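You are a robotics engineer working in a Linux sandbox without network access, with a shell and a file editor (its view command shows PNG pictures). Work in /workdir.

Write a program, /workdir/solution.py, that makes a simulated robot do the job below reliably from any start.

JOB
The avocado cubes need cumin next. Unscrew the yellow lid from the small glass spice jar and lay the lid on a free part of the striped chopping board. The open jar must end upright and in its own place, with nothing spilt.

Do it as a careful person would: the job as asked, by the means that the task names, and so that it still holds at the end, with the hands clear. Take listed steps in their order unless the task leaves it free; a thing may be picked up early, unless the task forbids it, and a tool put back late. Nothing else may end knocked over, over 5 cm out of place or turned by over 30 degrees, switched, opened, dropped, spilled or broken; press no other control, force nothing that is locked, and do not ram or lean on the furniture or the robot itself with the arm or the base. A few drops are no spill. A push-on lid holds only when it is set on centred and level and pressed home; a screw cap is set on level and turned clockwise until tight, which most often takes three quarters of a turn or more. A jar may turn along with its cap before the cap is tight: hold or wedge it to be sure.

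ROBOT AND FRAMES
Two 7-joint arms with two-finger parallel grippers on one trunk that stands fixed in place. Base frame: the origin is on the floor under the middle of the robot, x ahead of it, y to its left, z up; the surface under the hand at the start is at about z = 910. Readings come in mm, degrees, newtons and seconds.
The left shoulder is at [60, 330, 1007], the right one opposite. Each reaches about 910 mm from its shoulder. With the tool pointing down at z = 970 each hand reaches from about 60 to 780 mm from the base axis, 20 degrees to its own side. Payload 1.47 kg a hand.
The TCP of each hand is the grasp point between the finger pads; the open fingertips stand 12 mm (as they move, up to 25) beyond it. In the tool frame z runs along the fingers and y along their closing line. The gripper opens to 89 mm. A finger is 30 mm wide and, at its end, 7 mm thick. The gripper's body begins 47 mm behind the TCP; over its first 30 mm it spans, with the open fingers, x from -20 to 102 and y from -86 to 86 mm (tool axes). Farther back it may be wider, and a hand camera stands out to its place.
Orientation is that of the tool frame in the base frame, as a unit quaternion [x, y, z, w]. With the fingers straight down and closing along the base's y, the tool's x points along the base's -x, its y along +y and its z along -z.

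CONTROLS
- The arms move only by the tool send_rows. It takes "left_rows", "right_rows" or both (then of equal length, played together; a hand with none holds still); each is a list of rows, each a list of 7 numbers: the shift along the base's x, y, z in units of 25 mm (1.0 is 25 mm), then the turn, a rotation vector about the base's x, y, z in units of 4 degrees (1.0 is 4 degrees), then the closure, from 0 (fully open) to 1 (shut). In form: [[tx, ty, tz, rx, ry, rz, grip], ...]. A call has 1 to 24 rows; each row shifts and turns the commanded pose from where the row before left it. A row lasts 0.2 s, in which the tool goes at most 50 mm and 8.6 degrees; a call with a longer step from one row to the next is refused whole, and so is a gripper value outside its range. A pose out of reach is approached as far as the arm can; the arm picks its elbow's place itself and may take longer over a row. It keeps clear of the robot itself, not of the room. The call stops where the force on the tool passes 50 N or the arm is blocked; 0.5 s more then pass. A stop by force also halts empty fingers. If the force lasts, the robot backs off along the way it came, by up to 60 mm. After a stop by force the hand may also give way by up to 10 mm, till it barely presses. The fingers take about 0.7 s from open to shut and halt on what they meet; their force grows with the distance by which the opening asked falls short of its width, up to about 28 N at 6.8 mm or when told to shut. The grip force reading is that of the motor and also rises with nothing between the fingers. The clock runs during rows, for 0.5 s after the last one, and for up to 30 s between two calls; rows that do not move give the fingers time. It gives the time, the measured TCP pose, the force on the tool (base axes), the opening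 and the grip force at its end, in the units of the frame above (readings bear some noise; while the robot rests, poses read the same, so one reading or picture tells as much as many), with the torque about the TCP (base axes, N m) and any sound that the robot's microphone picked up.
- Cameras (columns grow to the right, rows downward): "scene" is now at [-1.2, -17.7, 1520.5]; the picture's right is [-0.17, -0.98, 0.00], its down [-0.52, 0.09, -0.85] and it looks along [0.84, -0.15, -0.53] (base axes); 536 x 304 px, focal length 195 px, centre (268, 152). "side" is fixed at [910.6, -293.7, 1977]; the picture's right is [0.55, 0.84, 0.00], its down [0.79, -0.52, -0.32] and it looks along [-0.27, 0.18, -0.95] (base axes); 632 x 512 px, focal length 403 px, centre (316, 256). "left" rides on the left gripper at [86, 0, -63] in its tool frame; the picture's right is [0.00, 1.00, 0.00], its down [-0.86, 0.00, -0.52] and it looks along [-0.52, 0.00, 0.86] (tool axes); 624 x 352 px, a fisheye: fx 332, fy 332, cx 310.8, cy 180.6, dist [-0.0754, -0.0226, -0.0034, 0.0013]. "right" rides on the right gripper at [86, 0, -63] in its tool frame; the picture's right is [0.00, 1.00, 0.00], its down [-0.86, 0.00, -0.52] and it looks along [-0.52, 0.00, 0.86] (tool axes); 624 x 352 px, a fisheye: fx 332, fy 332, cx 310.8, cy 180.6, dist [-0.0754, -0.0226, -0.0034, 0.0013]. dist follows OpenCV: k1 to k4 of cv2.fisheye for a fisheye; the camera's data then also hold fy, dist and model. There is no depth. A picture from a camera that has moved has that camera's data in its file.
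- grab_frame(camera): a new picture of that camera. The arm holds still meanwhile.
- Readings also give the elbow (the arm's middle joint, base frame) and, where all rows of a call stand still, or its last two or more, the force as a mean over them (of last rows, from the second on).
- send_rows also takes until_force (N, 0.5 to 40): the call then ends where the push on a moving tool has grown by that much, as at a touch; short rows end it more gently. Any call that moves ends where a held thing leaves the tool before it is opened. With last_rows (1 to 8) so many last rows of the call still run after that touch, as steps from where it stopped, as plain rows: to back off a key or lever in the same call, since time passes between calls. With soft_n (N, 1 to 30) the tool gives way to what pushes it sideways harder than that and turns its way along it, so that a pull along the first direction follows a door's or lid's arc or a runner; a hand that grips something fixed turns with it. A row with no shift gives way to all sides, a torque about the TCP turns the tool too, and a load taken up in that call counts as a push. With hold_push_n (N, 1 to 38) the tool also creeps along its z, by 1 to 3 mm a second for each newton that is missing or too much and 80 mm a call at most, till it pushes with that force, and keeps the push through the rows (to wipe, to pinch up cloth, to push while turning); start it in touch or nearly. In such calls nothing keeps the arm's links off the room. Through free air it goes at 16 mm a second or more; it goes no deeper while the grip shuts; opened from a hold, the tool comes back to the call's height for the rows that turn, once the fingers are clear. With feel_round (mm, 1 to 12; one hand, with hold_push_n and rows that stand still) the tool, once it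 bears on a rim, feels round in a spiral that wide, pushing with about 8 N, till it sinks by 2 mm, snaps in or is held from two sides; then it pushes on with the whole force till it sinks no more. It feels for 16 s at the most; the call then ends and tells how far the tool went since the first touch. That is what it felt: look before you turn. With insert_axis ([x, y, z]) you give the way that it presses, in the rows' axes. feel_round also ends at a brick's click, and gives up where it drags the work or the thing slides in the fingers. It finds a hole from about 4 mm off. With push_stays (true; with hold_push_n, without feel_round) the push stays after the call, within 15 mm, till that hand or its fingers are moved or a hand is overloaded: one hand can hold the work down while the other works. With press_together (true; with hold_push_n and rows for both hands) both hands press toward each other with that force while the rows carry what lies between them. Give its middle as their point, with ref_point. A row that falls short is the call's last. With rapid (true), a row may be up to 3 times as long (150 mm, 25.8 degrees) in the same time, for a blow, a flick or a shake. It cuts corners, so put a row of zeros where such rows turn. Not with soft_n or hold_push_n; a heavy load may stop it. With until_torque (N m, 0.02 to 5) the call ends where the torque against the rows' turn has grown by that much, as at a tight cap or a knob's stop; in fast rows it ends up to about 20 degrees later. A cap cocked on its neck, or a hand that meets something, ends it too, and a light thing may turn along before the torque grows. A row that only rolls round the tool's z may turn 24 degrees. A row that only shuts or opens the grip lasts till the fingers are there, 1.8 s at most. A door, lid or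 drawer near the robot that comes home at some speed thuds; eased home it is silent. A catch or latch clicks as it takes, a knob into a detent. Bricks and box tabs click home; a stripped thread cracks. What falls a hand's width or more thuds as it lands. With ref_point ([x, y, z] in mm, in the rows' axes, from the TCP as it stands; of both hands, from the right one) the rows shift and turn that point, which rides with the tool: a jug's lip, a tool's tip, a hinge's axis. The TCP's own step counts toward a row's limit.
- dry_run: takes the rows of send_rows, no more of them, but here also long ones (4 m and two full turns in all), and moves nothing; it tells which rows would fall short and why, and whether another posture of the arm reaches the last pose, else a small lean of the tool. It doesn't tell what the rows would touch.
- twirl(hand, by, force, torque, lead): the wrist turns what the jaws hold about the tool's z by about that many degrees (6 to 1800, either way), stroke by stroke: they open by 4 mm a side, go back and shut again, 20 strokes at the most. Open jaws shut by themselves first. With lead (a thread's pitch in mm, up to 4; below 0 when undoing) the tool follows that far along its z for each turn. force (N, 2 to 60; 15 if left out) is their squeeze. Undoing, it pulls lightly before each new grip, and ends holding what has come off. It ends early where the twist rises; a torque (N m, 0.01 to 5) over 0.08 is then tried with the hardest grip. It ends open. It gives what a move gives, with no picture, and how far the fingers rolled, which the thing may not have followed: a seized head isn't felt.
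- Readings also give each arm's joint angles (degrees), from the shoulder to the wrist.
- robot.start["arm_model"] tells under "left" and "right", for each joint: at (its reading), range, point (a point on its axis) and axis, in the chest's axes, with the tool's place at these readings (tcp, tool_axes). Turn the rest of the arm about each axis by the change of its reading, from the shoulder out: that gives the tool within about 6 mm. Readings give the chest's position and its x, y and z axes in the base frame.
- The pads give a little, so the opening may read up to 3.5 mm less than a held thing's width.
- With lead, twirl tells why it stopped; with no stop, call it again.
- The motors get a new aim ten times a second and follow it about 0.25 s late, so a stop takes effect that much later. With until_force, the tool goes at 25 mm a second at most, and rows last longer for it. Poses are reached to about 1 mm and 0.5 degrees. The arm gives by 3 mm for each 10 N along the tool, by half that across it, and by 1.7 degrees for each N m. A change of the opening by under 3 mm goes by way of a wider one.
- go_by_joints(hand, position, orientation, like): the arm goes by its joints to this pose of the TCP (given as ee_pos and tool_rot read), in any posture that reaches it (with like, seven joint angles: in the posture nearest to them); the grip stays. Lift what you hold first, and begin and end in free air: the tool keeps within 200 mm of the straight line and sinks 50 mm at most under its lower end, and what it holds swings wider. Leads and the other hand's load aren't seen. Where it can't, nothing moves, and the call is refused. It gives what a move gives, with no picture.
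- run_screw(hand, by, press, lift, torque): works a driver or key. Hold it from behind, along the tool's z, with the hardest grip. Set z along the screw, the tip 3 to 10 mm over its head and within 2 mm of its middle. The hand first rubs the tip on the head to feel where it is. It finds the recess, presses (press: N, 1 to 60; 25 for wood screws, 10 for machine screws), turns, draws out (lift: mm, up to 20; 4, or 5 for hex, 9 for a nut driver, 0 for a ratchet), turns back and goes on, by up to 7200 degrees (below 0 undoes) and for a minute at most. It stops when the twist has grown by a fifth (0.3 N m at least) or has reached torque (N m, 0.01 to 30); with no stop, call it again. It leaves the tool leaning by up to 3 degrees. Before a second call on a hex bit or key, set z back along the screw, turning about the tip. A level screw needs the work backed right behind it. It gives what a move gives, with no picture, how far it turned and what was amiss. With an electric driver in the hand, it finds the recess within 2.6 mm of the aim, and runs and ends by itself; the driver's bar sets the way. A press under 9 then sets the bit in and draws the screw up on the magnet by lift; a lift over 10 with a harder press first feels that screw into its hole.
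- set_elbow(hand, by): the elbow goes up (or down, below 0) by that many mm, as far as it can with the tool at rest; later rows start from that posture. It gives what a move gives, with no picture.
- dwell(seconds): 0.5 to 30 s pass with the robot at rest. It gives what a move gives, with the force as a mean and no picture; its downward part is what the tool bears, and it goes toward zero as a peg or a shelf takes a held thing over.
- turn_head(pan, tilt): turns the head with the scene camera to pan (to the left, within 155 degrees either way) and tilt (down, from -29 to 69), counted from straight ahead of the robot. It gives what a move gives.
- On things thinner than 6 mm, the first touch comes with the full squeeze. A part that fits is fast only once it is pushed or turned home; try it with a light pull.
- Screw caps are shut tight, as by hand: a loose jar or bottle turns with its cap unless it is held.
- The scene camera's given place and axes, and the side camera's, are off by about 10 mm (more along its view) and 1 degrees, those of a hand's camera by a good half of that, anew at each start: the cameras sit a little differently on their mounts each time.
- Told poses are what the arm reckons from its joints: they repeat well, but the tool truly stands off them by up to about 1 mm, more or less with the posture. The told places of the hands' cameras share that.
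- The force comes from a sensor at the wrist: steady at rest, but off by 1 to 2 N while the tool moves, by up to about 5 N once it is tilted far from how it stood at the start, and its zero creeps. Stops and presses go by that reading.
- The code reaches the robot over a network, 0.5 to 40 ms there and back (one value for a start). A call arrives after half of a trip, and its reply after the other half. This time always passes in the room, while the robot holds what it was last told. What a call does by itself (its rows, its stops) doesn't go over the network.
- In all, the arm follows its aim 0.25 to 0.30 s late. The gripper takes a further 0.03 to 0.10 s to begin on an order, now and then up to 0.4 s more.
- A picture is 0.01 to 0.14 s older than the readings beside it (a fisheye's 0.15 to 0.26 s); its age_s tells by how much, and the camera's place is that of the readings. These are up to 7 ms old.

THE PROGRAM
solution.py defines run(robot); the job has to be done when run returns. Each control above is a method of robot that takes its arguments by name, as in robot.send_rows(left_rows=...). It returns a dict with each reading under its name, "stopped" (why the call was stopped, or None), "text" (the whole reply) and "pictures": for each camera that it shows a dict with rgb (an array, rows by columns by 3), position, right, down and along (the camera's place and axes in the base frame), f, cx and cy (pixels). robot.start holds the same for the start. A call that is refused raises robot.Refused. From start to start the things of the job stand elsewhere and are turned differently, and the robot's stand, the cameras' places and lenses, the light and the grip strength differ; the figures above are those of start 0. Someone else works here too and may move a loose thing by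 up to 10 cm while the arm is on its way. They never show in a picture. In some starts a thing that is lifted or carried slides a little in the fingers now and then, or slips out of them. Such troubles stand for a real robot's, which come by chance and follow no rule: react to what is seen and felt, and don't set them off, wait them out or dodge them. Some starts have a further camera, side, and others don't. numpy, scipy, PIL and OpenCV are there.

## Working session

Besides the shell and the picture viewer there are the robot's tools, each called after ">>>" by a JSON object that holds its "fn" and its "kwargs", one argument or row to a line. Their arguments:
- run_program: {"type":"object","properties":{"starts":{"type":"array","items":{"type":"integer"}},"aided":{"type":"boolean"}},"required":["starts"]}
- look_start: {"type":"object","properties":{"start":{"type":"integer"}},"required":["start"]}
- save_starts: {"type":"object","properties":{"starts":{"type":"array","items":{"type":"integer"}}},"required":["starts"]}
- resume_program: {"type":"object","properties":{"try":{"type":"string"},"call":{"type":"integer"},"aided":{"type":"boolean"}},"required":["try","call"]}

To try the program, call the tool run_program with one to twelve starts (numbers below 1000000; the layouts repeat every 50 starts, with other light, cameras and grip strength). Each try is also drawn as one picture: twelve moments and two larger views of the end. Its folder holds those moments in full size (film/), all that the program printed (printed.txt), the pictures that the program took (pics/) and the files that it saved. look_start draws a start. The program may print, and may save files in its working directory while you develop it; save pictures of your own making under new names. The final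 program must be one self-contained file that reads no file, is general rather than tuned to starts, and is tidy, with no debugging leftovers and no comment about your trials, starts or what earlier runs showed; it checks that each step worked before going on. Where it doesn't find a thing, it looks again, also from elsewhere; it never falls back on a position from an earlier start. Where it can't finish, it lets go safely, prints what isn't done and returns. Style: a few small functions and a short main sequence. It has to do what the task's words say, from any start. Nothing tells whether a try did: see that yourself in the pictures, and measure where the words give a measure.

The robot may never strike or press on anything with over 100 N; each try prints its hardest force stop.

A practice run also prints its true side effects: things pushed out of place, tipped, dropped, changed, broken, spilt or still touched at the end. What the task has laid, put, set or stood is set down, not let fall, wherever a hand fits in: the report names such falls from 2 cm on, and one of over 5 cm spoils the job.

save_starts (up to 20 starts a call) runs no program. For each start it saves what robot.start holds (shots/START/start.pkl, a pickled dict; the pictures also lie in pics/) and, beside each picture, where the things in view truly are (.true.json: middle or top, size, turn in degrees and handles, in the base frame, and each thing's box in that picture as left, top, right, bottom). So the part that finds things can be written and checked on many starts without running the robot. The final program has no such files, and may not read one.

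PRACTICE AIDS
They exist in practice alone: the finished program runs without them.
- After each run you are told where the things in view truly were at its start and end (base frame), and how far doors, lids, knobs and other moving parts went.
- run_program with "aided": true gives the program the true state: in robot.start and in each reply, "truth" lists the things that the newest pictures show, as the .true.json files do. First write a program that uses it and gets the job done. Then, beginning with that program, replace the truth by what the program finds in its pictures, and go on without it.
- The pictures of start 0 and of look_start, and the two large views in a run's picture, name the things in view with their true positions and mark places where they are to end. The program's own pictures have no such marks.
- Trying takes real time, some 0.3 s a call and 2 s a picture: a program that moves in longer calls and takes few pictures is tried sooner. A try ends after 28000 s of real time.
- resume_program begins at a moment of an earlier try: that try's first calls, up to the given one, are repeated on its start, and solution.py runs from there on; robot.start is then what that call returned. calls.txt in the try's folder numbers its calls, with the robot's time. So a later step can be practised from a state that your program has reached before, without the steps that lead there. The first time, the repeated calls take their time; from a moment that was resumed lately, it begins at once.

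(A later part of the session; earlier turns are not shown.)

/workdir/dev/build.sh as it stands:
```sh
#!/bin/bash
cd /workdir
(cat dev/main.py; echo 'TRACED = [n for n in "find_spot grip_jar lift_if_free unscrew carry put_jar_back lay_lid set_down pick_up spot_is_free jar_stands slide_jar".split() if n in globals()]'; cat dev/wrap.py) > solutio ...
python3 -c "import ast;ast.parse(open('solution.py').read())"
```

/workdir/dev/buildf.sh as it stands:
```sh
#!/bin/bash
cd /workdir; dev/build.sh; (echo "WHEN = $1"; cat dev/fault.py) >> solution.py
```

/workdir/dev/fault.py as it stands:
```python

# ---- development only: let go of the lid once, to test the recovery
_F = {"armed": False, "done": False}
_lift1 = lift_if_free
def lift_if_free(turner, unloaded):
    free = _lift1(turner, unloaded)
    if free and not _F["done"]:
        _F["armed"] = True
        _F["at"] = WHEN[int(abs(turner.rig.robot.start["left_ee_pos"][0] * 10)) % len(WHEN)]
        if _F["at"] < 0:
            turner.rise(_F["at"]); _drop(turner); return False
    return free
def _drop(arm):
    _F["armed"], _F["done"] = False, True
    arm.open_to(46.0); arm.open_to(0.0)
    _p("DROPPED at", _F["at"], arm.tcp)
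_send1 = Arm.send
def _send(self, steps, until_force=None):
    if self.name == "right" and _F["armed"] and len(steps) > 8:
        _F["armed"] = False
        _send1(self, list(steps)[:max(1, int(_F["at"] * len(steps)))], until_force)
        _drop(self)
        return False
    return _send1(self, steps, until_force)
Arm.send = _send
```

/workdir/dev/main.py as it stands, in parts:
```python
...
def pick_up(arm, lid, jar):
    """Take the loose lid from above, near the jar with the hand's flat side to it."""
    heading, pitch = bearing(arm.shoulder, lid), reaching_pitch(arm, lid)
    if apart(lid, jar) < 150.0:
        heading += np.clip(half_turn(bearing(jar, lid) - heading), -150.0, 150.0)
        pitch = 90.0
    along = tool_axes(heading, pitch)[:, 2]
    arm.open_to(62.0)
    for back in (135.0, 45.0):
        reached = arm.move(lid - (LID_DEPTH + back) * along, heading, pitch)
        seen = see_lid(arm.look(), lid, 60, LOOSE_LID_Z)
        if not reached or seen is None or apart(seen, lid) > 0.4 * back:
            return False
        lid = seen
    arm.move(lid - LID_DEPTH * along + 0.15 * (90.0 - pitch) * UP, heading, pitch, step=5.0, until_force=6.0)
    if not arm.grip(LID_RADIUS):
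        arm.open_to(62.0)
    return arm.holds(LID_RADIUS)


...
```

>>> {"fn": "run_program", "kwargs": {
  "starts": [0,2,4,8,12,13,15],
  "aided": true
}}

```text
start 0: the program ran to its end; ended at 145 s after 96 calls; force stops 0; side effects: none; picture: runs/019_start0/film.png
truly, at the start (base frame, mm): jar of cumin middle [600.0, 90.0, 960.0], turned 116.0 degrees; chopping board top [847.0, -235.0, 935.0], turned -90.0 degrees; lid middle [600.0, 90.0, 1004.0], turned 116.0 degrees; black phone middle [628.0, -254.0, 914.0], turned -85.0 degrees; scored avocado cube middle [742.0, -59.0, 953.0], turned 103.0 degrees; scored avocado cube middle [747.0, -80.0, 956.0], turned 103.0 degrees
truly, at the end (base frame, mm): jar of cumin middle [599.0, 89.0, 960.0], turned 116.0 degrees; chopping board top [847.0, -235.0, 935.0], turned -90.0 degrees; black phone middle [628.0, -254.0, 914.0], turned -85.0 degrees; lid middle [735.0, -375.0, 944.0], turned -179.0 degrees; potato masher middle [510.0, 570.0, 940.0], turned -90.0 degrees; fork middle [590.0, 570.0, 921.0], turned -90.0 degrees; scored avocado cube middle [781.0, -313.0, 952.0], turned -177.0 degrees; scored avocado cube middle [780.0, -291.0, 948.0], turned -177.0 degrees; scored avocado cube middle [803.0, -313.0, 952.0], turned -177.0 degrees; small avocado half middle [800.0, -300.0, 950.0], turned -177.0 degrees; scored avocado cube middle [802.0, -290.0, 947.0], turned -177.0 degrees; steel measuring spoon middle [645.0, 570.0, 919.0], turned -90.0 degrees; scored avocado cube middle [788.0, -174.0, 956.0], turned 97.0 degrees; scored avocado cube middle [800.0, -191.0, 959.0], turned 97.0 degrees; scored avocado cube middle [822.0, -309.0, 953.0], turned -177.0 degrees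; scored avocado cube middle [822.0, -289.0, 950.0], turned -177.0 degrees
truly, parts that move: fourth worktop cupboard drawer slides from 0 (shut) to 340 (open) mm: 0 at the start, 0 to 0 on the way, 0 at the end; third worktop cupboard drawer slides from 0 (shut) to 340 (open) mm: 0 at the start, 0 to 0 on the way, 0 at the end
Done: the jar stands open and its lid lies on the board.

start 2: the program ran to its end; ended at 202 s after 147 calls; force stops 0; side effects: none; picture: runs/019_start2/film.png
truly, at the start (base frame, mm): jar of cumin middle [631.0, -5.0, 960.0], turned 43.0 degrees; chopping board top [847.0, -235.0, 935.0], turned -90.0 degrees; lid middle [631.0, -5.0, 1004.0], turned 43.0 degrees; black phone middle [628.0, -254.0, 914.0], turned -85.0 degrees
truly, at the end (base frame, mm): jar of cumin middle [622.0, -9.0, 960.0], turned 42.0 degrees; chopping board top [847.0, -235.0, 935.0], turned -90.0 degrees; black phone middle [628.0, -254.0, 914.0], turned -85.0 degrees; potato masher middle [510.0, 570.0, 940.0], turned -90.0 degrees; fork middle [590.0, 570.0, 921.0], turned -90.0 degrees; scored avocado cube middle [781.0, -312.0, 952.0], turned -177.0 degrees; scored avocado cube middle [780.0, -291.0, 948.0], turned -177.0 degrees; scored avocado cube middle [803.0, -313.0, 952.0], turned -177.0 degrees; small avocado half middle [800.0, -300.0, 950.0], turned -177.0 degrees; scored avocado cube middle [802.0, -290.0, 947.0], turned -177.0 degrees; steel measuring spoon middle [645.0, 570.0, 919.0], turned -90.0 degrees; scored avocado cube middle [788.0, -174.0, 956.0], turned 97.0 degrees; scored avocado cube middle [801.0, -191.0, 959.0], turned 97.0 degrees; scored avocado cube middle [822.0, -309.0, 953.0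], turned -177.0 degrees; scored avocado cube middle [822.0, -289.0, 950.0], turned -177.0 degrees; scored avocado cube middle [761.0, -98.0, 960.0], turned 103.0 degrees
truly, parts that move: fourth worktop cupboard drawer slides from 0 (shut) to 340 (open) mm: 0 at the start, 0 to 0 on the way, 0 at the end
Not done: the lid does not lie on the board.

start 4: the program ran to its end; ended at 134 s after 94 calls; force stops 0; side effects: none; picture: runs/019_start4/film.png
truly, at the start (base frame, mm): jar of cumin middle [506.0, -134.0, 960.0], turned 16.0 degrees; chopping board top [897.0, -235.0, 935.0], turned -90.0 degrees; lid middle [506.0, -134.0, 1004.0], turned 16.0 degrees; third worktop cupboard drawer middle [485.0, 110.0, 761.0], slid to 0.0 (shut 0.0, open 340.0)
truly, at the end (base frame, mm): jar of cumin middle [505.0, -135.0, 960.0], turned 16.0 degrees; chopping board top [897.0, -235.0, 935.0], turned -90.0 degrees; black phone middle [678.0, -254.0, 914.0], turned -85.0 degrees; potato masher middle [560.0, 570.0, 940.0], turned -90.0 degrees; fork middle [640.0, 570.0, 921.0], turned -90.0 degrees; lid middle [789.0, -371.0, 944.0], turned -2.0 degrees; fourth worktop cupboard drawer middle [485.0, -370.0, 761.0], slid to 0.0 (shut 0.0, open 340.0); scored avocado cube middle [831.0, -313.0, 952.0], turned -177.0 degrees; scored avocado cube middle [830.0, -291.0, 948.0], turned -177.0 degrees; steel measuring spoon middle [695.0, 570.0, 919.0], turned -90.0 degrees; scored avocado cube middle [853.0, -313.0, 952.0], turned -177.0 degrees; small avocado half middle [850.0, -300.0, 950.0], turned -177.0 degrees; scored avocado cube middle [852.0, -290.0, 947.0], turned -177.0 degrees; scored avocado cube middle [838.0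, -174.0, 956.0], turned 97.0 degrees; scored avocado cube middle [850.0, -191.0, 959.0], turned 97.0 degrees; scored avocado cube middle [797.0, -80.0, 956.0], turned 103.0 degrees
truly, parts that move: third worktop cupboard drawer slides from 0 (shut) to 340 (open) mm: 0 at the start, 0 to 0 on the way, 0 at the end; fourth worktop cupboard drawer slides from 0 (shut) to 340 (open) mm: 0 at the start, 0 to 0 on the way, 0 at the end
Done: the jar stands open and its lid lies on the board.

start 8: the program ran to its end; ended at 150 s after 105 calls; force stops 0; side effects: none; picture: runs/019_start8/film.png
truly, at the start (base frame, mm): jar of cumin middle [527.0, 135.0, 960.0], turned 118.0 degrees; chopping board top [847.0, -285.0, 935.0], turned -90.0 degrees; lid middle [527.0, 135.0, 1004.0], turned 118.0 degrees; potato masher middle [510.0, 520.0, 940.0], turned -90.0 degrees; third worktop cupboard drawer middle [435.0, 60.0, 761.0], slid to 0.0 (shut 0.0, open 340.0); black phone middle [628.0, -304.0, 914.0], turned -85.0 degrees
truly, at the end (base frame, mm): jar of cumin middle [529.0, 134.0, 960.0], turned 118.0 degrees; chopping board top [847.0, -285.0, 935.0], turned -90.0 degrees; black phone middle [628.0, -304.0, 914.0], turned -85.0 degrees; potato masher middle [510.0, 520.0, 940.0], turned -90.0 degrees; fork middle [590.0, 520.0, 921.0], turned -90.0 degrees; lid middle [738.0, -301.0, 944.0], turned -120.0 degrees; steel measuring spoon middle [645.0, 520.0, 919.0], turned -90.0 degrees; scored avocado cube middle [780.0, -341.0, 948.0], turned -177.0 degrees; scored avocado cube middle [781.0, -363.0, 952.0], turned -177.0 degrees; scored avocado cube middle [747.0, -130.0, 956.0], turned 103.0 degrees; scored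 avocado cube middle [788.0, -224.0, 956.0], turned 97.0 degrees; scored avocado cube middle [761.0, -148.0, 960.0], turned 103.0 degrees; scored avocado cube middle [800.0, -241.0, 959.0], turned 97.0 degrees; scored avocado cube middle [742.0, -109.0, 953.0], turned 103.0 degrees; scored avocado cube middle [802.0, -340.0, 947.0], turned -177.0 degrees; scored avocado cube middle [803.0, -363.0, 952.0], turned -177.0 degrees
truly, parts that move: third worktop cupboard drawer slides from 0 (shut) to 340 (open) mm: 0 at the start, 0 to 0 on the way, 0 at the end
Done: the jar stands open and its lid lies on the board.

start 12: the program ran to its end; ended at 139 s after 97 calls; force stops 0; side effects: none; picture: runs/019_start12/film.png
truly, at the start (base frame, mm): jar of cumin middle [554.0, 70.0, 960.0], turned -106.0 degrees; chopping board top [897.0, -185.0, 935.0], turned -90.0 degrees; lid middle [554.0, 70.0, 1004.0], turned -106.0 degrees; black phone middle [678.0, -204.0, 914.0], turned -85.0 degrees
truly, at the end (base frame, mm): jar of cumin middle [556.0, 70.0, 960.0], turned -106.0 degrees; chopping board top [897.0, -185.0, 935.0], turned -90.0 degrees; black phone middle [678.0, -205.0, 914.0], turned -85.0 degrees; lid middle [788.0, -331.0, 944.0], turned -54.0 degrees; fourth worktop cupboard drawer middle [485.0, -320.0, 761.0], slid to 0.0 (shut 0.0, open 340.0); potato masher middle [560.0, 620.0, 940.0], turned -90.0 degrees; scored avocado cube middle [831.0, -263.0, 952.0], turned -177.0 degrees; scored avocado cube middle [830.0, -241.0, 948.0], turned -177.0 degrees; fork middle [640.0, 620.0, 921.0], turned -90.0 degrees; third worktop cupboard drawer middle [485.0, 160.0, 761.0], slid to 0.0 (shut 0.0, open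 340.0); dab of avocado pulp middle [822.0, 174.0, 938.0], turned -90.0 degrees; scored avocado cube middle [853.0, -263.0, 952.0], turned -177.0 degrees; small avocado half middle [850.0, -250.0, 950.0], turned -177.0 degrees; scored avocado cube middle [852.0, -240.0, 947.0], turned -177.0 degrees; scored avocado cube middle [872.0, -259.0, 953.0], turned -177.0 degrees; avocado cube middle [855.0, 210.0, 940.0], turned -99.0 degrees
truly, parts that move: fourth worktop cupboard drawer slides from 0 (shut) to 340 (open) mm: 0 at the start, 0 to 0 on the way, 0 at the end; third worktop cupboard drawer slides from 0 (shut) to 340 (open) mm: 0 at the start, 0 to 0 on the way, 0 at the end
Done: the jar stands open and its lid lies on the board.

start 13: the program ran to its end; ended at 155 s after 103 calls; force stops 0; side effects: none; picture: runs/019_start13/film.png
truly, at the start (base frame, mm): jar of cumin middle [512.0, -232.0, 960.0], turned 37.0 degrees; chopping board top [847.0, -185.0, 935.0], turned -90.0 degrees; lid middle [512.0, -232.0, 1004.0], turned 37.0 degrees
truly, at the end (base frame, mm): jar of cumin middle [512.0, -232.0, 960.0], turned 38.0 degrees; chopping board top [847.0, -185.0, 935.0], turned -90.0 degrees; black phone middle [628.0, -204.0, 914.0], turned -85.0 degrees; lid middle [734.0, -331.0, 944.0], turned 109.0 degrees; scored avocado cube middle [781.0, -262.0, 952.0], turned -177.0 degrees; scored avocado cube middle [780.0, -241.0, 948.0], turned -177.0 degrees; scored avocado cube middle [803.0, -263.0, 952.0], turned -177.0 degrees; dab of avocado pulp middle [772.0, 174.0, 938.0], turned -90.0 degrees; small avocado half middle [800.0, -250.0, 950.0], turned -177.0 degrees; scored avocado cube middle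 [802.0, -240.0, 947.0], turned -177.0 degrees; potato masher middle [510.0, 620.0, 940.0], turned -90.0 degrees; fourth worktop cupboard drawer middle [435.0, -320.0, 761.0], slid to 0.0 (shut 0.0, open 340.0); fork middle [590.0, 620.0, 921.0], turned -90.0 degrees; scored avocado cube middle [822.0, -259.0, 953.0], turned -177.0 degrees; avocado cube middle [805.0, 210.0, 940.0], turned -99.0 degrees; scored avocado cube middle [822.0, -239.0, 950.0], turned -177.0 degrees
truly, parts that move: fourth worktop cupboard drawer slides from 0 (shut) to 340 (open) mm: 0 at the start, 0 to 0 on the way, 0 at the end; third worktop cupboard drawer slides from 0 (shut) to 340 (open) mm: 0 at the start, 0 to 0 on the way, 0 at the end
Done: the jar stands open and its lid lies on the board.

start 15: the program ran to its end; ended at 138 s after 95 calls; force stops 0; side effects: none; picture: runs/019_start15/film.png
truly, at the start (base frame, mm): jar of cumin middle [455.0, 67.0, 960.0], turned 112.0 degrees; chopping board top [847.0, -285.0, 935.0], turned -90.0 degrees; lid middle [455.0, 67.0, 1004.0], turned 112.0 degrees; third worktop cupboard drawer middle [435.0, 60.0, 761.0], slid to 0.0 (shut 0.0, open 340.0); black phone middle [628.0, -304.0, 914.0], turned -85.0 degrees
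truly, at the end (base frame, mm): jar of cumin middle [456.0, 68.0, 960.0], turned 112.0 degrees; chopping board top [847.0, -285.0, 935.0], turned -90.0 degrees; black phone middle [628.0, -304.0, 914.0], turned -85.0 degrees; potato masher middle [510.0, 520.0, 940.0], turned -90.0 degrees; fork middle [590.0, 520.0, 921.0], turned -90.0 degrees; lid middle [739.0, -289.0, 944.0], turned 139.0 degrees; steel measuring spoon middle [645.0, 520.0, 919.0], turned -90.0 degrees; scored avocado cube middle [780.0, -341.0, 948.0], turned -177.0 degrees; scored avocado cube middle [781.0, -363.0, 952.0], turned -177.0 degrees; scored avocado cube middle [747.0, -130.0, 956.0], turned 103.0 degrees; scored avocado cube middle [788.0, -224.0, 956.0], turned 97.0 degrees; scored avocado cube middle [761.0, -148.0, 960.0], turned 103.0 degrees; scored avocado cube middle [800.0, -241.0, 959.0], turned 97.0 degrees; scored avocado cube middle [742.0, -109.0, 953.0], turned 103.0 degrees; scored avocado cube middle [802.0, -340.0, 947.0], turned -177.0 degrees; scored avocado cube middle [803.0, -363.0, 952.0], turned -177.0 degrees
truly, parts that move: third worktop cupboard drawer slides from 0 (shut) to 340 (open) mm: 0 at the start, 0 to 0 on the way, 0 at the end
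Done: the jar stands open and its lid lies on the board.
```

```bash
cd /workdir && sed -n '/DROPPED/,$p' runs/019_start2/log.txt | cut -c1-150 | head -30; for s in 0 4 8 13 15; do echo == $s; sed -n '/DROPPED/,$p' runs/019_start$s/log.txt | grep "DROP\|fit\|pick_up\|lay_lid" | cut -c1-100; done
```

```text
DROPPED at -15.0 [ 609.1  -24.6 1035.3]
  fit 8 right 24 [ 634.6  -36.7 1004. ] c=0.16 err [-21.4 -18.7  85. ] tilt 180
unscrew t=96 -> None | left [600.1 -13.4 953.1 -65.9  15.2] w41.5 F[1.4 0.1 3. ] q[  19   18    3  118  115   48 -140]
carry t=96 -> False | right [ 606.2  -23.1 1057.3  -65.8   89.7] w58.1 F[ 0.  -0.7  0.1] q[29 35  1 54 -1 92 96]
lay_lid t=96 -> False | right [ 606.2  -23.1 1057.3  -65.8   89.7] w58.1 F[ 0.  -0.7  0.1] q[29 35  1 54 -1 92 96]
  ! 102.8 ['left_rows'] ['stopped in row 7 (left hand): the force on the tool changed by as much as was asked; the comman']
  ! 104.0 ['left_rows'] ['stopped in row 2 (left hand): the force on the tool changed by as much as was asked; the comman']
  ! 105.1 ['left_rows'] ['stopped in row 2 (left hand): the force on the tool changed by as much as was asked; the comman']
slide_jar t=105 -> [ 623.5  -10.8 1004. ] | left [618.9  -1.2 953.  -66.1  15.2] w41.5 F[-1.7  0.7 -0.4] q[  18   21    2  115  112   49 -138]
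jar_stands t=108 -> True
put_jar_back t=112 -> True | left [ 479.4  301.4 1150.3   -0.1   49.8] w76.1 F[ 0.4  0.1 -0.2] q[-29 -45  25 137  28  46 -17]
  fit 12 right 440 [663.5 -20.4 919. ] c=0.79 err [ 1.5 -2.4  0. ] tilt 180
  fit 12 left 440 [658.2 -13.1 929. ] c=0.61 err [-3.8  4.9 10. ] tilt 180
  fit 12 scene 440 [ 700.1 -160.7  929. ] c=0.44 err [  38.1 -142.7   10. ] tilt 180
  fit 13 right 60 [660.1 -16.8 919. ] c=0.79 err [-1.9  1.2  0. ] tilt 180
pick_up t=125 -> False | right [ 648.3  -44.2 1077.1  -21.2   86.3] w62.4 F[-0.1 -0.5  0.5] q[ 28  48  -3  28   0 102  47]
  fit 16 right 440 [663.5 -19.4 919. ] c=0.79 err [ 1.5 -1.4  0. ] tilt 180
  fit 16 left 440 [658.4 -13.5 929. ] c=0.61 err [-3.6  4.5 10. ] tilt 180
  fit 16 scene 440 [ 712.8 -156.5  919. ] c=0.44 err [  50.8 -138.5    0. ] tilt 180
  fit 17 right 60 [660.  -17.6 919. ] c=0.77 err [-2.   0.4  0. ] tilt 180
pick_up t=139 -> False | right [ 647.4  -41.6 1075.5  -19.6   86.6] w62.4 F[-0.3 -0.5  0.6] q[ 30  47  -9  30   4 100  44]
  fit 20 right 440 [665.9 -20.3 919. ] c=0.80 err [ 3.9 -2.3  0. ] tilt 180
  fit 20 left 440 [669.5 -16.7 919. ] c=0.63 err [7.5 1.3 0. ] tilt 180
  fit 20 scene 440 [ 718.1 -435.3  919. ] c=0.31 err [  56.1 -417.3    0. ] tilt 180
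  fit 21 right 60 [660.  -16.7 919. ] c=0.79 err [-2.   1.3  0. ] tilt 180
pick_up t=153 -> False | right [ 649.6  -45.1 1077.1  -19.6   86.6] w62.4 F[ 0.  -0.4  0.3] q[ 29  52 -10  22   6 104  44]
  fit 24 right 440 [665.2 -19.1 919. ] c=0.80 err [ 3.2 -1.1  0. ] tilt 180
  fit 24 left 440 [665.  -22.1 919. ] c=0.63 err [ 3.  -4.1  0. ] tilt 180
  fit 24 scene 440 [ 713.  -159.1  919. ] c=0.43 err [  51.  -141.1    0. ] tilt 180
  fit 25 right 60 [659.5 -16.6 919. ] c=0.83 err [-2.5  1.4  0. ] tilt 180
== 0
DROPPED at 0.15 [ 572.3   -2.9 1048.7]
lay_lid t=94 -> False | right [ 572.3   -2.9 1048.7  -17.2   89.2] w0.0 F[0.  0.3 0.2] q[21 29 18 66
  fit 11 right 440 [574.7  -1.  919. ] c=0.85 err [1.7 3.  0. ] tilt 0
  fit 11 left 440 [571.8  -1.3 919. ] c=0.74 err [-1.2  2.7  0. ] tilt 0
  fit 11 scene 440 [603.8  -0.  919. ] c=0.70 err [30.8  4.   0. ] tilt 0
  fit 12 right 60 [573.3  -1.8 919. ] c=0.85 err [0.3 2.2 0. ] tilt 0
  fit 13 right 60 [571.1  -5.2 919. ] c=0.96 err [-1.9 -1.2  0. ] tilt 0
pick_up t=128 -> True | right [ 571.9   -4.6  936.7 -106.3   89.9] w38.8 F[-0.5  0.1  0.1] q[  9  31
  fit 15 right 40 [ 737.4 -374.1  944. ] c=0.87 err [2.4 0.9 0. ] tilt 0
lay_lid t=141 -> True | right [ 733.4 -374.5 1023.4   -4.    86.3] w54.0 F[-0.1  0.2  0.2] q[-18  48
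== 4
DROPPED at 0.0 [ 518.  -147.6 1048.8]
lay_lid t=89 -> False | right [ 518.  -147.6 1048.8  -38.5   89.5] w0.0 F[-0.3  0.   0.1] q[ 14   2 
  fit 11 right 440 [ 691.5 -250.3  929. ] c=0.88 err [-4.5 -2.3  1. ] tilt 180
  fit 11 left 440 [ 690.7 -239.9  929. ] c=0.71 err [-5.3  8.1  1. ] tilt 180
  fit 11 scene 440 [ 880.8 -282.7  929. ] c=0.43 err [184.8 -34.7   1. ] tilt 180
  fit 12 right 60 [ 699.6 -249.8  944. ] c=0.82 err [ 3.6 -1.8 16. ] tilt 180
  fit 13 right 60 [ 696.2 -250.   929. ] c=0.80 err [ 0.2 -2.   1. ] tilt 180
pick_up t=122 -> True | right [ 696.9 -250.1  946.6    7.2   90.1] w38.3 F[-0.3 -0.2  1.8] q[ 26  40
  fit 15 right 40 [ 789.  -372.3  944. ] c=0.58 err [ 0.  -1.3  0. ] tilt 180
lay_lid t=130 -> True | right [ 769.5 -371.  1024.5   -3.2   76. ] w54.3 F[-0.4  0.4  0.2] q[ 12  43
== 8
DROPPED at 0.08 [ 514.5   90.3 1049. ]
lay_lid t=104 -> False | right [ 514.5   90.3 1049.   -16.3   90.2] w0.0 F[0.2 0.2 0.3] q[ 22  36  3
  fit 11 right 440 [580.9  -1.2 919. ] c=0.84 err [2.9 0.8 0. ] tilt 180
  fit 11 left 440 [575.    2.6 919. ] c=1.11 err [-3.   4.6  0. ] tilt 180
  fit 11 scene 440 [560.2  16.2 929. ] c=0.60 err [-17.8  18.2  10. ] tilt 180
  fit 12 right 60 [579.6   0.8 919. ] c=1.03 err [1.6 2.8 0. ] tilt 180
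  fit 13 right 60 [578.   -3.7 919. ] c=1.09 err [ 0.  -1.7  0. ] tilt 180
pick_up t=136 -> True | right [579.7  -3.9 936.5 -70.4  90. ] w38.8 F[ 0.1  0.  -0.1] q[  3  36  41 
  fit 15 right 40 [ 737.5 -301.1  944. ] c=0.75 err [-0.5 -0.1  0. ] tilt 180
lay_lid t=146 -> True | right [ 735.7 -301.7 1021.7    2.6   86.6] w53.9 F[-0.3  0.3  0.4] q[-13  50
== 13
DROPPED at 0.6 [ 608.3 -287.4 1001.9]
lay_lid t=110 -> False | right [ 608.3 -287.4 1001.9  -21.1   88.2] w0.0 F[ 0.   0.  -0.1] q[-44  22
  fit 11 right 440 [ 624.4 -340.9  919. ] c=0.71 err [-0.6  4.1  0. ] tilt 0
  fit 11 left 440 [ 624.  -340.5  929. ] c=0.66 err [-1.   4.5 10. ] tilt 0
  fit 11 scene 440 [ 617.3 -345.3  919. ] c=0.58 err [-7.7 -0.3  0. ] tilt 0
  fit 12 right 60 [ 624.  -341.5  919. ] c=0.79 err [-1.   3.5  0. ] tilt 0
  fit 13 right 60 [ 624.4 -343.1  919. ] c=0.83 err [-0.6  1.9  0. ] tilt 0
pick_up t=142 -> True | right [ 624.8 -342.8  935.1   -1.3   90. ] w38.9 F[ 0.  -0.2  0.1] q[-26  22
  fit 15 right 40 [ 734.  -329.4  944. ] c=0.76 err [-0.   1.6  0. ] tilt 0
lay_lid t=152 -> True | right [ 730.4 -330.6 1019.4   -0.3   87.3] w54.0 F[ 0.3 -0.2 -0.3] q[-11  46
== 15
DROPPED at 0.3 [520.1 -33.6 994.9]
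lay_lid t=92 -> False | right [520.1 -33.6 994.9 -20.   89. ] w0.0 F[ 0.1  0.  -0.1] q[18 14 17 96 -
  fit 11 right 440 [521.4 -39.1 919. ] c=0.84 err [ 1.4 -2.1  0. ] tilt 0
  fit 11 left 440 [524.6 -36.8 919. ] c=0.89 err [4.6 0.2 0. ] tilt 0
  fit 11 scene 440 [490.  -39.1 944. ] c=0.52 err [-30.   -2.1  25. ] tilt 0
  fit 12 right 60 [520.  -37.2 919. ] c=0.70 err [ 0.  -0.2  0. ] tilt 0
  fit 13 right 60 [520.4 -36.9 919. ] c=0.73 err [0.4 0.1 0. ] tilt 0
pick_up t=124 -> True | right [520.3 -36.3 935.2 -55.8  89.8] w38.8 F[ 0.1  0.1 -0.1] q[  8  18  27 
  fit 15 right 40 [ 740.9 -287.1  944. ] c=0.85 err [1.9 1.9 0. ] tilt 0
lay_lid t=135 -> True | right [ 733.6 -288.2 1021.1    3.7   86.4] w54.0 F[ 0.1  0.  -0.2] q[ -5  46
```

View /workdir/runs/019_start2/film.png

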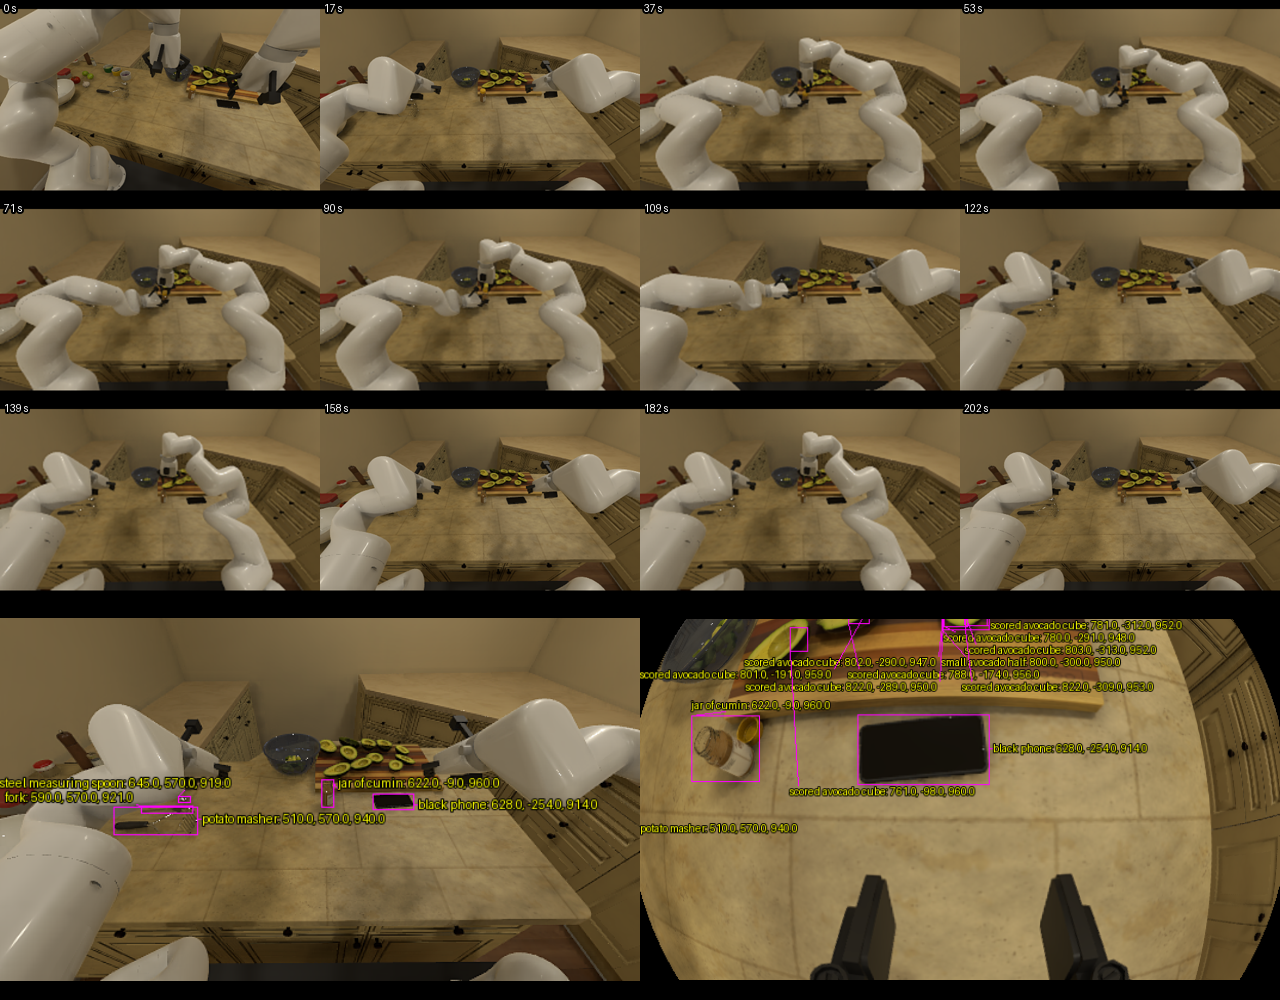

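```bash
cd /workdir && sed -i 's/for back in (135.0, 45.0):/for back in (110.0, 45.0):/' dev/main.py && dev/buildf.sh "[-20.0, -10.0, -1.0, 0.0, 0.05]"
```

```text
(no output)
```

>>> {"fn": "run_program", "kwargs": {
  "starts": [103,105,107,109,110,114,116,118],
  "aided": true
}}

```text
start 103: the program ran to its end; ended at 137 s after 95 calls; force stops 0; side effects: none; picture: runs/020_start103/film.png
truly, at the start (base frame, mm): jar of cumin middle [424.0, 180.0, 960.0], turned 76.0 degrees; chopping board top [897.0, -185.0, 935.0], turned -90.0 degrees; lid middle [424.0, 180.0, 1004.0], turned 76.0 degrees
truly, at the end (base frame, mm): jar of cumin middle [424.0, 180.0, 960.0], turned 77.0 degrees; chopping board top [897.0, -185.0, 935.0], turned -90.0 degrees; black phone middle [678.0, -204.0, 914.0], turned -85.0 degrees; potato masher middle [560.0, 620.0, 940.0], turned -90.0 degrees; fork middle [640.0, 620.0, 921.0], turned -90.0 degrees; lid middle [788.0, -330.0, 944.0], turned 80.0 degrees; steel measuring spoon middle [695.0, 620.0, 919.0], turned -90.0 degrees; fourth worktop cupboard drawer middle [485.0, -320.0, 761.0], slid to 0.0 (shut 0.0, open 340.0); scored avocado cube middle [831.0, -263.0, 952.0], turned -177.0 degrees; scored avocado cube middle [830.0, -241.0, 948.0], turned -177.0 degrees; scored avocado cube middle [853.0, -263.0, 952.0], turned -177.0 degrees; small avocado half middle [850.0, -250.0, 950.0], turned -177.0 degrees; scored avocado cube middle [852.0, -240.0, 947.0], turned -177.0 degrees; scored avocado cube middle [872.0, -259.0, 953.0], turned -177.0 degrees; scored avocado cube middle [872.0, -239.0, 950.0], turned -177.0 degrees; scored avocado cube middle [838.0, -124.0, 956.0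], turned 97.0 degrees
truly, parts that move: fourth worktop cupboard drawer slides from 0 (shut) to 340 (open) mm: 0 at the start, 0 to 0 on the way, 0 at the end; third worktop cupboard drawer slides from 0 (shut) to 340 (open) mm: 0 at the start, 0 to 0 on the way, 0 at the end; second worktop cupboard drawer slides from 0 (shut) to 340 (open) mm: 0 at the start, 0 to 0 on the way, 0 at the end
Done: the jar stands open and its lid lies on the board.

start 105: the program ran to its end; ended at 130 s after 87 calls; force stops 0; side effects: none; picture: runs/020_start105/film.png
truly, at the start (base frame, mm): jar of cumin middle [569.0, -69.0, 960.0], turned 119.0 degrees; chopping board top [847.0, -285.0, 935.0], turned -90.0 degrees; lid middle [569.0, -69.0, 1004.0], turned 119.0 degrees; third worktop cupboard drawer middle [435.0, 60.0, 761.0], slid to 0.0 (shut 0.0, open 340.0); black phone middle [628.0, -304.0, 914.0], turned -85.0 degrees
truly, at the end (base frame, mm): jar of cumin middle [569.0, -69.0, 960.0], turned 121.0 degrees; chopping board top [847.0, -285.0, 935.0], turned -90.0 degrees; black phone middle [628.0, -304.0, 914.0], turned -85.0 degrees; potato masher middle [510.0, 520.0, 940.0], turned -90.0 degrees; fork middle [590.0, 520.0, 921.0], turned -90.0 degrees; lid middle [741.0, -296.0, 944.0], turned -171.0 degrees; steel measuring spoon middle [645.0, 520.0, 919.0], turned -90.0 degrees; scored avocado cube middle [780.0, -341.0, 948.0], turned -177.0 degrees; scored avocado cube middle [781.0, -363.0, 952.0], turned -177.0 degrees; scored avocado cube middle [747.0, -130.0, 956.0], turned 103.0 degrees; scored avocado cube middle [788.0, -224.0, 956.0], turned 97.0 degrees; scored avocado cube middle [761.0, -148.0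, 960.0], turned 103.0 degrees; scored avocado cube middle [800.0, -241.0, 959.0], turned 97.0 degrees; scored avocado cube middle [742.0, -109.0, 953.0], turned 103.0 degrees; scored avocado cube middle [802.0, -340.0, 947.0], turned -177.0 degrees; scored avocado cube middle [803.0, -363.0, 952.0], turned -177.0 degrees
truly, parts that move: third worktop cupboard drawer slides from 0 (shut) to 340 (open) mm: 0 at the start, 0 to 0 on the way, 0 at the end
Done: the jar stands open and its lid lies on the board.

start 107: the program ran to its end; ended at 143 s after 96 calls; force stops 0; side effects: none; picture: runs/020_start107/film.png
truly, at the start (base frame, mm): jar of cumin middle [593.0, 133.0, 960.0], turned -49.0 degrees; chopping board top [847.0, -285.0, 935.0], turned -90.0 degrees; lid middle [593.0, 133.0, 1004.0], turned -49.0 degrees
truly, at the end (base frame, mm): jar of cumin middle [593.0, 133.0, 960.0], turned -47.0 degrees; chopping board top [847.0, -285.0, 935.0], turned -90.0 degrees; black phone middle [628.0, -304.0, 914.0], turned -85.0 degrees; potato masher middle [510.0, 520.0, 940.0], turned -90.0 degrees; fork middle [590.0, 520.0, 921.0], turned -90.0 degrees; lid middle [742.0, -304.0, 944.0], turned 119.0 degrees; steel measuring spoon middle [645.0, 520.0, 919.0], turned -90.0 degrees; scored avocado cube middle [780.0, -341.0, 948.0], turned -177.0 degrees; scored avocado cube middle [781.0, -362.0, 952.0], turned -177.0 degrees; scored avocado cube middle [747.0, -130.0, 956.0], turned 103.0 degrees; scored avocado cube middle [788.0, -224.0, 956.0], turned 97.0 degrees; scored avocado cube middle [761.0, -148.0, 960.0], turned 103.0 degrees; scored avocado cube middle [801.0, -241.0, 959.0], turned 97.0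 degrees; scored avocado cube middle [742.0, -109.0, 953.0], turned 103.0 degrees; scored avocado cube middle [802.0, -340.0, 947.0], turned -177.0 degrees; scored avocado cube middle [803.0, -363.0, 952.0], turned -177.0 degrees
truly, parts that move: third worktop cupboard drawer slides from 0 (shut) to 340 (open) mm: 0 at the start, 0 to 0 on the way, 0 at the end
Done: the jar stands open and its lid lies on the board.

start 109: the program ran to its end; ended at 139 s after 96 calls; force stops 0; side effects: none; picture: runs/020_start109/film.png
truly, at the start (base frame, mm): jar of cumin middle [467.0, 152.0, 960.0], turned -175.0 degrees; chopping board top [847.0, -235.0, 935.0], turned -90.0 degrees; lid middle [467.0, 152.0, 1004.0], turned -175.0 degrees; black phone middle [628.0, -254.0, 914.0], turned -85.0 degrees; scored avocado cube middle [742.0, -59.0, 953.0], turned 103.0 degrees; scored avocado cube middle [747.0, -80.0, 956.0], turned 103.0 degrees; scored avocado cube middle [744.0, -36.0, 951.0], turned 103.0 degrees; scored avocado cube middle [761.0, -98.0, 960.0], turned 103.0 degrees; potato masher middle [510.0, 570.0, 940.0], turned -90.0 degrees; scored avocado cube middle [755.0, -10.0, 950.0], turned 103.0 degrees; scored avocado cube middle [765.0, -56.0, 950.0], turned 103.0 degrees; big avocado half middle [764.0, -53.0, 955.0], turned 103.0 degrees; scored avocado cube middle [770.0, -79.0, 952.0], turned 103.0 degrees; scored avocado cube middle [775.0, -30.0, 950.0], turned 103.0 degrees; scored avocado cube middle [789.0, -94.0, 960.0], turned 103.0 degrees; third worktop cupboard drawer middle [435.0, 110.0, 761.0], slid to 0.0 (shut 0.0, open 340.0)
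truly, at the end (base frame, mm): jar of cumin middle [466.0, 151.0, 960.0], turned -175.0 degrees; chopping board top [847.0, -235.0, 935.0], turned -90.0 degrees; black phone middle [628.0, -254.0, 914.0], turned -85.0 degrees; potato masher middle [510.0, 570.0, 940.0], turned -90.0 degrees; lid middle [735.0, -386.0, 954.0], turned -137.0 degrees; fork middle [590.0, 570.0, 921.0], turned -90.0 degrees; steel measuring spoon middle [645.0, 570.0, 919.0], turned -90.0 degrees; scored avocado cube middle [781.0, -313.0, 952.0], turned -177.0 degrees; scored avocado cube middle [780.0, -291.0, 948.0], turned -177.0 degrees; scored avocado cube middle [803.0, -313.0, 952.0], turned -177.0 degrees; small avocado half middle [800.0, -300.0, 950.0], turned -177.0 degrees; scored avocado cube middle [802.0, -290.0, 947.0], turned -177.0 degrees; scored avocado cube middle [788.0, -174.0, 956.0], turned 97.0 degrees; scored avocado cube middle [800.0, -191.0, 959.0], turned 97.0 degrees; scored avocado cube middle [822.0, -309.0, 953.0], turned -177.0 degrees; scored avocado cube middle [822.0, -289.0, 950.0], turned -177.0 degrees
truly, parts that move: third worktop cupboard drawer slides from 0 (shut) to 340 (open) mm: 0 at the start, 0 to 0 on the way, 0 at the end; fourth worktop cupboard drawer slides from 0 (shut) to 340 (open) mm: 0 at the start, 0 to 0 on the way, 0 at the end
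Done: the jar stands open and its lid lies on the board.

start 110: the program ran to its end; ended at 127 s after 87 calls; force stops 0; side effects: none; picture: runs/020_start110/film.png
truly, at the start (base frame, mm): jar of cumin middle [385.0, -59.0, 960.0], turned -170.0 degrees; chopping board top [847.0, -185.0, 935.0], turned -90.0 degrees; lid middle [385.0, -59.0, 1004.0], turned -170.0 degrees; black phone middle [628.0, -204.0, 914.0], turned -85.0 degrees; third worktop cupboard drawer middle [435.0, 160.0, 761.0], slid to 0.0 (shut 0.0, open 340.0)
truly, at the end (base frame, mm): jar of cumin middle [385.0, -49.0, 960.0], turned -128.0 degrees; chopping board top [847.0, -185.0, 935.0], turned -90.0 degrees; black phone middle [628.0, -204.0, 914.0], turned -85.0 degrees; lid middle [729.0, -330.0, 944.0], turned -137.0 degrees; scored avocado cube middle [781.0, -263.0, 952.0], turned -177.0 degrees; scored avocado cube middle [780.0, -241.0, 948.0], turned -177.0 degrees; dab of avocado pulp middle [772.0, 174.0, 938.0], turned -90.0 degrees; scored avocado cube middle [803.0, -263.0, 952.0], turned -177.0 degrees; small avocado half middle [800.0, -250.0, 950.0], turned -177.0 degrees; scored avocado cube middle [802.0, -240.0, 947.0], turned -177.0 degrees; potato masher middle [510.0, 620.0, 940.0], turned -90.0 degrees; fourth worktop cupboard drawer middle [435.0, -320.0, 761.0], slid to 0.0 (shut 0.0, open 340.0); fork middle [590.0, 620.0, 921.0], turned -90.0 degrees; scored avocado cube middle [822.0, -259.0, 953.0], turned -177.0 degrees; scored avocado cube middle [822.0, -239.0, 950.0], turned -177.0 degrees; scored avocado cube middle [824.0, -316.0, 949.0], turned 53.0 degrees
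truly, parts that move: third worktop cupboard drawer slides from 0 (shut) to 340 (open) mm: 0 at the start, 0 to 0 on the way, 0 at the end; fourth worktop cupboard drawer slides from 0 (shut) to 340 (open) mm: 0 at the start, 0 to 0 on the way, 0 at the end
Done: the jar stands open and its lid lies on the board.

start 114: the program ran to its end; ended at 143 s after 94 calls; force stops 0; side effects: none; picture: runs/020_start114/film.png
truly, at the start (base frame, mm): jar of cumin middle [651.0, 172.0, 960.0], turned -139.0 degrees; chopping board top [847.0, -235.0, 935.0], turned -90.0 degrees; lid middle [651.0, 172.0, 1004.0], turned -139.0 degrees; black phone middle [628.0, -254.0, 914.0], turned -85.0 degrees; scored avocado cube middle [742.0, -59.0, 953.0], turned 103.0 degrees; scored avocado cube middle [747.0, -80.0, 956.0], turned 103.0 degrees; scored avocado cube middle [744.0, -36.0, 951.0], turned 103.0 degrees; scored avocado cube middle [761.0, -98.0, 960.0], turned 103.0 degrees
truly, at the end (base frame, mm): jar of cumin middle [647.0, 176.0, 960.0], turned -80.0 degrees; chopping board top [847.0, -235.0, 935.0], turned -90.0 degrees; black phone middle [628.0, -254.0, 914.0], turned -85.0 degrees; lid middle [730.0, -373.0, 944.0], turned -111.0 degrees; potato masher middle [510.0, 570.0, 940.0], turned -90.0 degrees; fork middle [590.0, 570.0, 921.0], turned -90.0 degrees; scored avocado cube middle [781.0, -312.0, 952.0], turned -177.0 degrees; scored avocado cube middle [780.0, -291.0, 948.0], turned -177.0 degrees; scored avocado cube middle [803.0, -313.0, 952.0], turned -177.0 degrees; small avocado half middle [800.0, -300.0, 950.0], turned -177.0 degrees; scored avocado cube middle [802.0, -290.0, 947.0], turned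 -177.0 degrees; steel measuring spoon middle [645.0, 570.0, 919.0], turned -90.0 degrees; scored avocado cube middle [788.0, -174.0, 956.0], turned 97.0 degrees; scored avocado cube middle [801.0, -191.0, 959.0], turned 97.0 degrees; scored avocado cube middle [822.0, -309.0, 953.0], turned -177.0 degrees; scored avocado cube middle [822.0, -289.0, 950.0], turned -177.0 degrees
truly, parts that move: fourth worktop cupboard drawer slides from 0 (shut) to 340 (open) mm: 0 at the start, 0 to 0 on the way, 0 at the end; third worktop cupboard drawer slides from 0 (shut) to 340 (open) mm: 0 at the start, 0 to 0 on the way, 0 at the end
Done: the jar stands open and its lid lies on the board.

start 116: the program ran to its end; ended at 143 s after 93 calls; force stops 0; side effects: none; picture: runs/020_start116/film.png
truly, at the start (base frame, mm): jar of cumin middle [614.0, 123.0, 960.0], turned 90.0 degrees; chopping board top [847.0, -235.0, 935.0], turned -90.0 degrees; lid middle [614.0, 123.0, 1004.0], turned 90.0 degrees; black phone middle [628.0, -254.0, 914.0], turned -85.0 degrees
truly, at the end (base frame, mm): jar of cumin middle [609.0, 130.0, 960.0], turned 140.0 degrees; chopping board top [847.0, -235.0, 935.0], turned -90.0 degrees; black phone middle [628.0, -254.0, 914.0], turned -85.0 degrees; lid middle [728.0, -388.0, 944.0], turned 117.0 degrees; potato masher middle [510.0, 570.0, 940.0], turned -90.0 degrees; fork middle [590.0, 570.0, 921.0], turned -90.0 degrees; scored avocado cube middle [781.0, -313.0, 952.0], turned -177.0 degrees; scored avocado cube middle [780.0, -291.0, 948.0], turned -177.0 degrees; scored avocado cube middle [803.0, -313.0, 952.0], turned -177.0 degrees; small avocado half middle [800.0, -300.0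, 950.0], turned -177.0 degrees; scored avocado cube middle [802.0, -290.0, 947.0], turned -177.0 degrees; steel measuring spoon middle [645.0, 570.0, 919.0], turned -90.0 degrees; scored avocado cube middle [788.0, -174.0, 956.0], turned 97.0 degrees; scored avocado cube middle [800.0, -191.0, 959.0], turned 97.0 degrees; scored avocado cube middle [822.0, -309.0, 953.0], turned -177.0 degrees; scored avocado cube middle [822.0, -289.0, 950.0], turned -177.0 degrees
truly, parts that move: fourth worktop cupboard drawer slides from 0 (shut) to 340 (open) mm: 0 at the start, 0 to 0 on the way, 0 at the end; third worktop cupboard drawer slides from 0 (shut) to 340 (open) mm: 0 at the start, 0 to 0 on the way, 0 at the end
Done: the jar stands open and its lid lies on the board.

start 118: the program ran to its end; ended at 141 s after 97 calls; force stops 0; side effects: none; picture: runs/020_start118/film.png
truly, at the start (base frame, mm): jar of cumin middle [433.0, -226.0, 960.0], turned 28.0 degrees; chopping board top [847.0, -235.0, 935.0], turned -90.0 degrees; lid middle [433.0, -226.0, 1004.0], turned 28.0 degrees; black phone middle [628.0, -254.0, 914.0], turned -85.0 degrees; fourth worktop cupboard drawer middle [435.0, -370.0, 761.0], slid to 0.0 (shut 0.0, open 340.0)
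truly, at the end (base frame, mm): jar of cumin middle [432.0, -226.0, 960.0], turned 27.0 degrees; chopping board top [847.0, -235.0, 935.0], turned -90.0 degrees; black phone middle [628.0, -254.0, 914.0], turned -85.0 degrees; lid middle [737.0, -371.0, 944.0], turned 76.0 degrees; potato masher middle [510.0, 570.0, 940.0], turned -90.0 degrees; fork middle [590.0, 570.0, 921.0], turned -90.0 degrees; scored avocado cube middle [781.0, -313.0, 952.0], turned -177.0 degrees; scored avocado cube middle [780.0, -291.0, 948.0], turned -177.0 degrees; scored avocado cube middle [803.0, -313.0, 952.0], turned -177.0 degrees; small avocado half middle [800.0, -300.0, 950.0], turned -177.0 degrees; scored avocado cube middle [802.0, -290.0, 947.0], turned -177.0 degrees; steel measuring spoon middle [645.0, 570.0, 919.0], turned -90.0 degrees; scored avocado cube middle [788.0, -174.0, 956.0], turned 97.0 degrees; scored avocado cube middle [800.0, -191.0, 959.0], turned 97.0 degrees; scored avocado cube middle [822.0, -309.0, 953.0], turned -177.0 degrees; scored avocado cube middle [822.0, -289.0, 950.0], turned -177.0 degrees
truly, parts that move: fourth worktop cupboard drawer slides from 0 (shut) to 340 (open) mm: 0 at the start, 0 to 0 on the way, 0 at the end; third worktop cupboard drawer slides from 0 (shut) to 340 (open) mm: 0 at the start, 0 to 0 on the way, 0 at the end
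Done: the jar stands open and its lid lies on the board.
```

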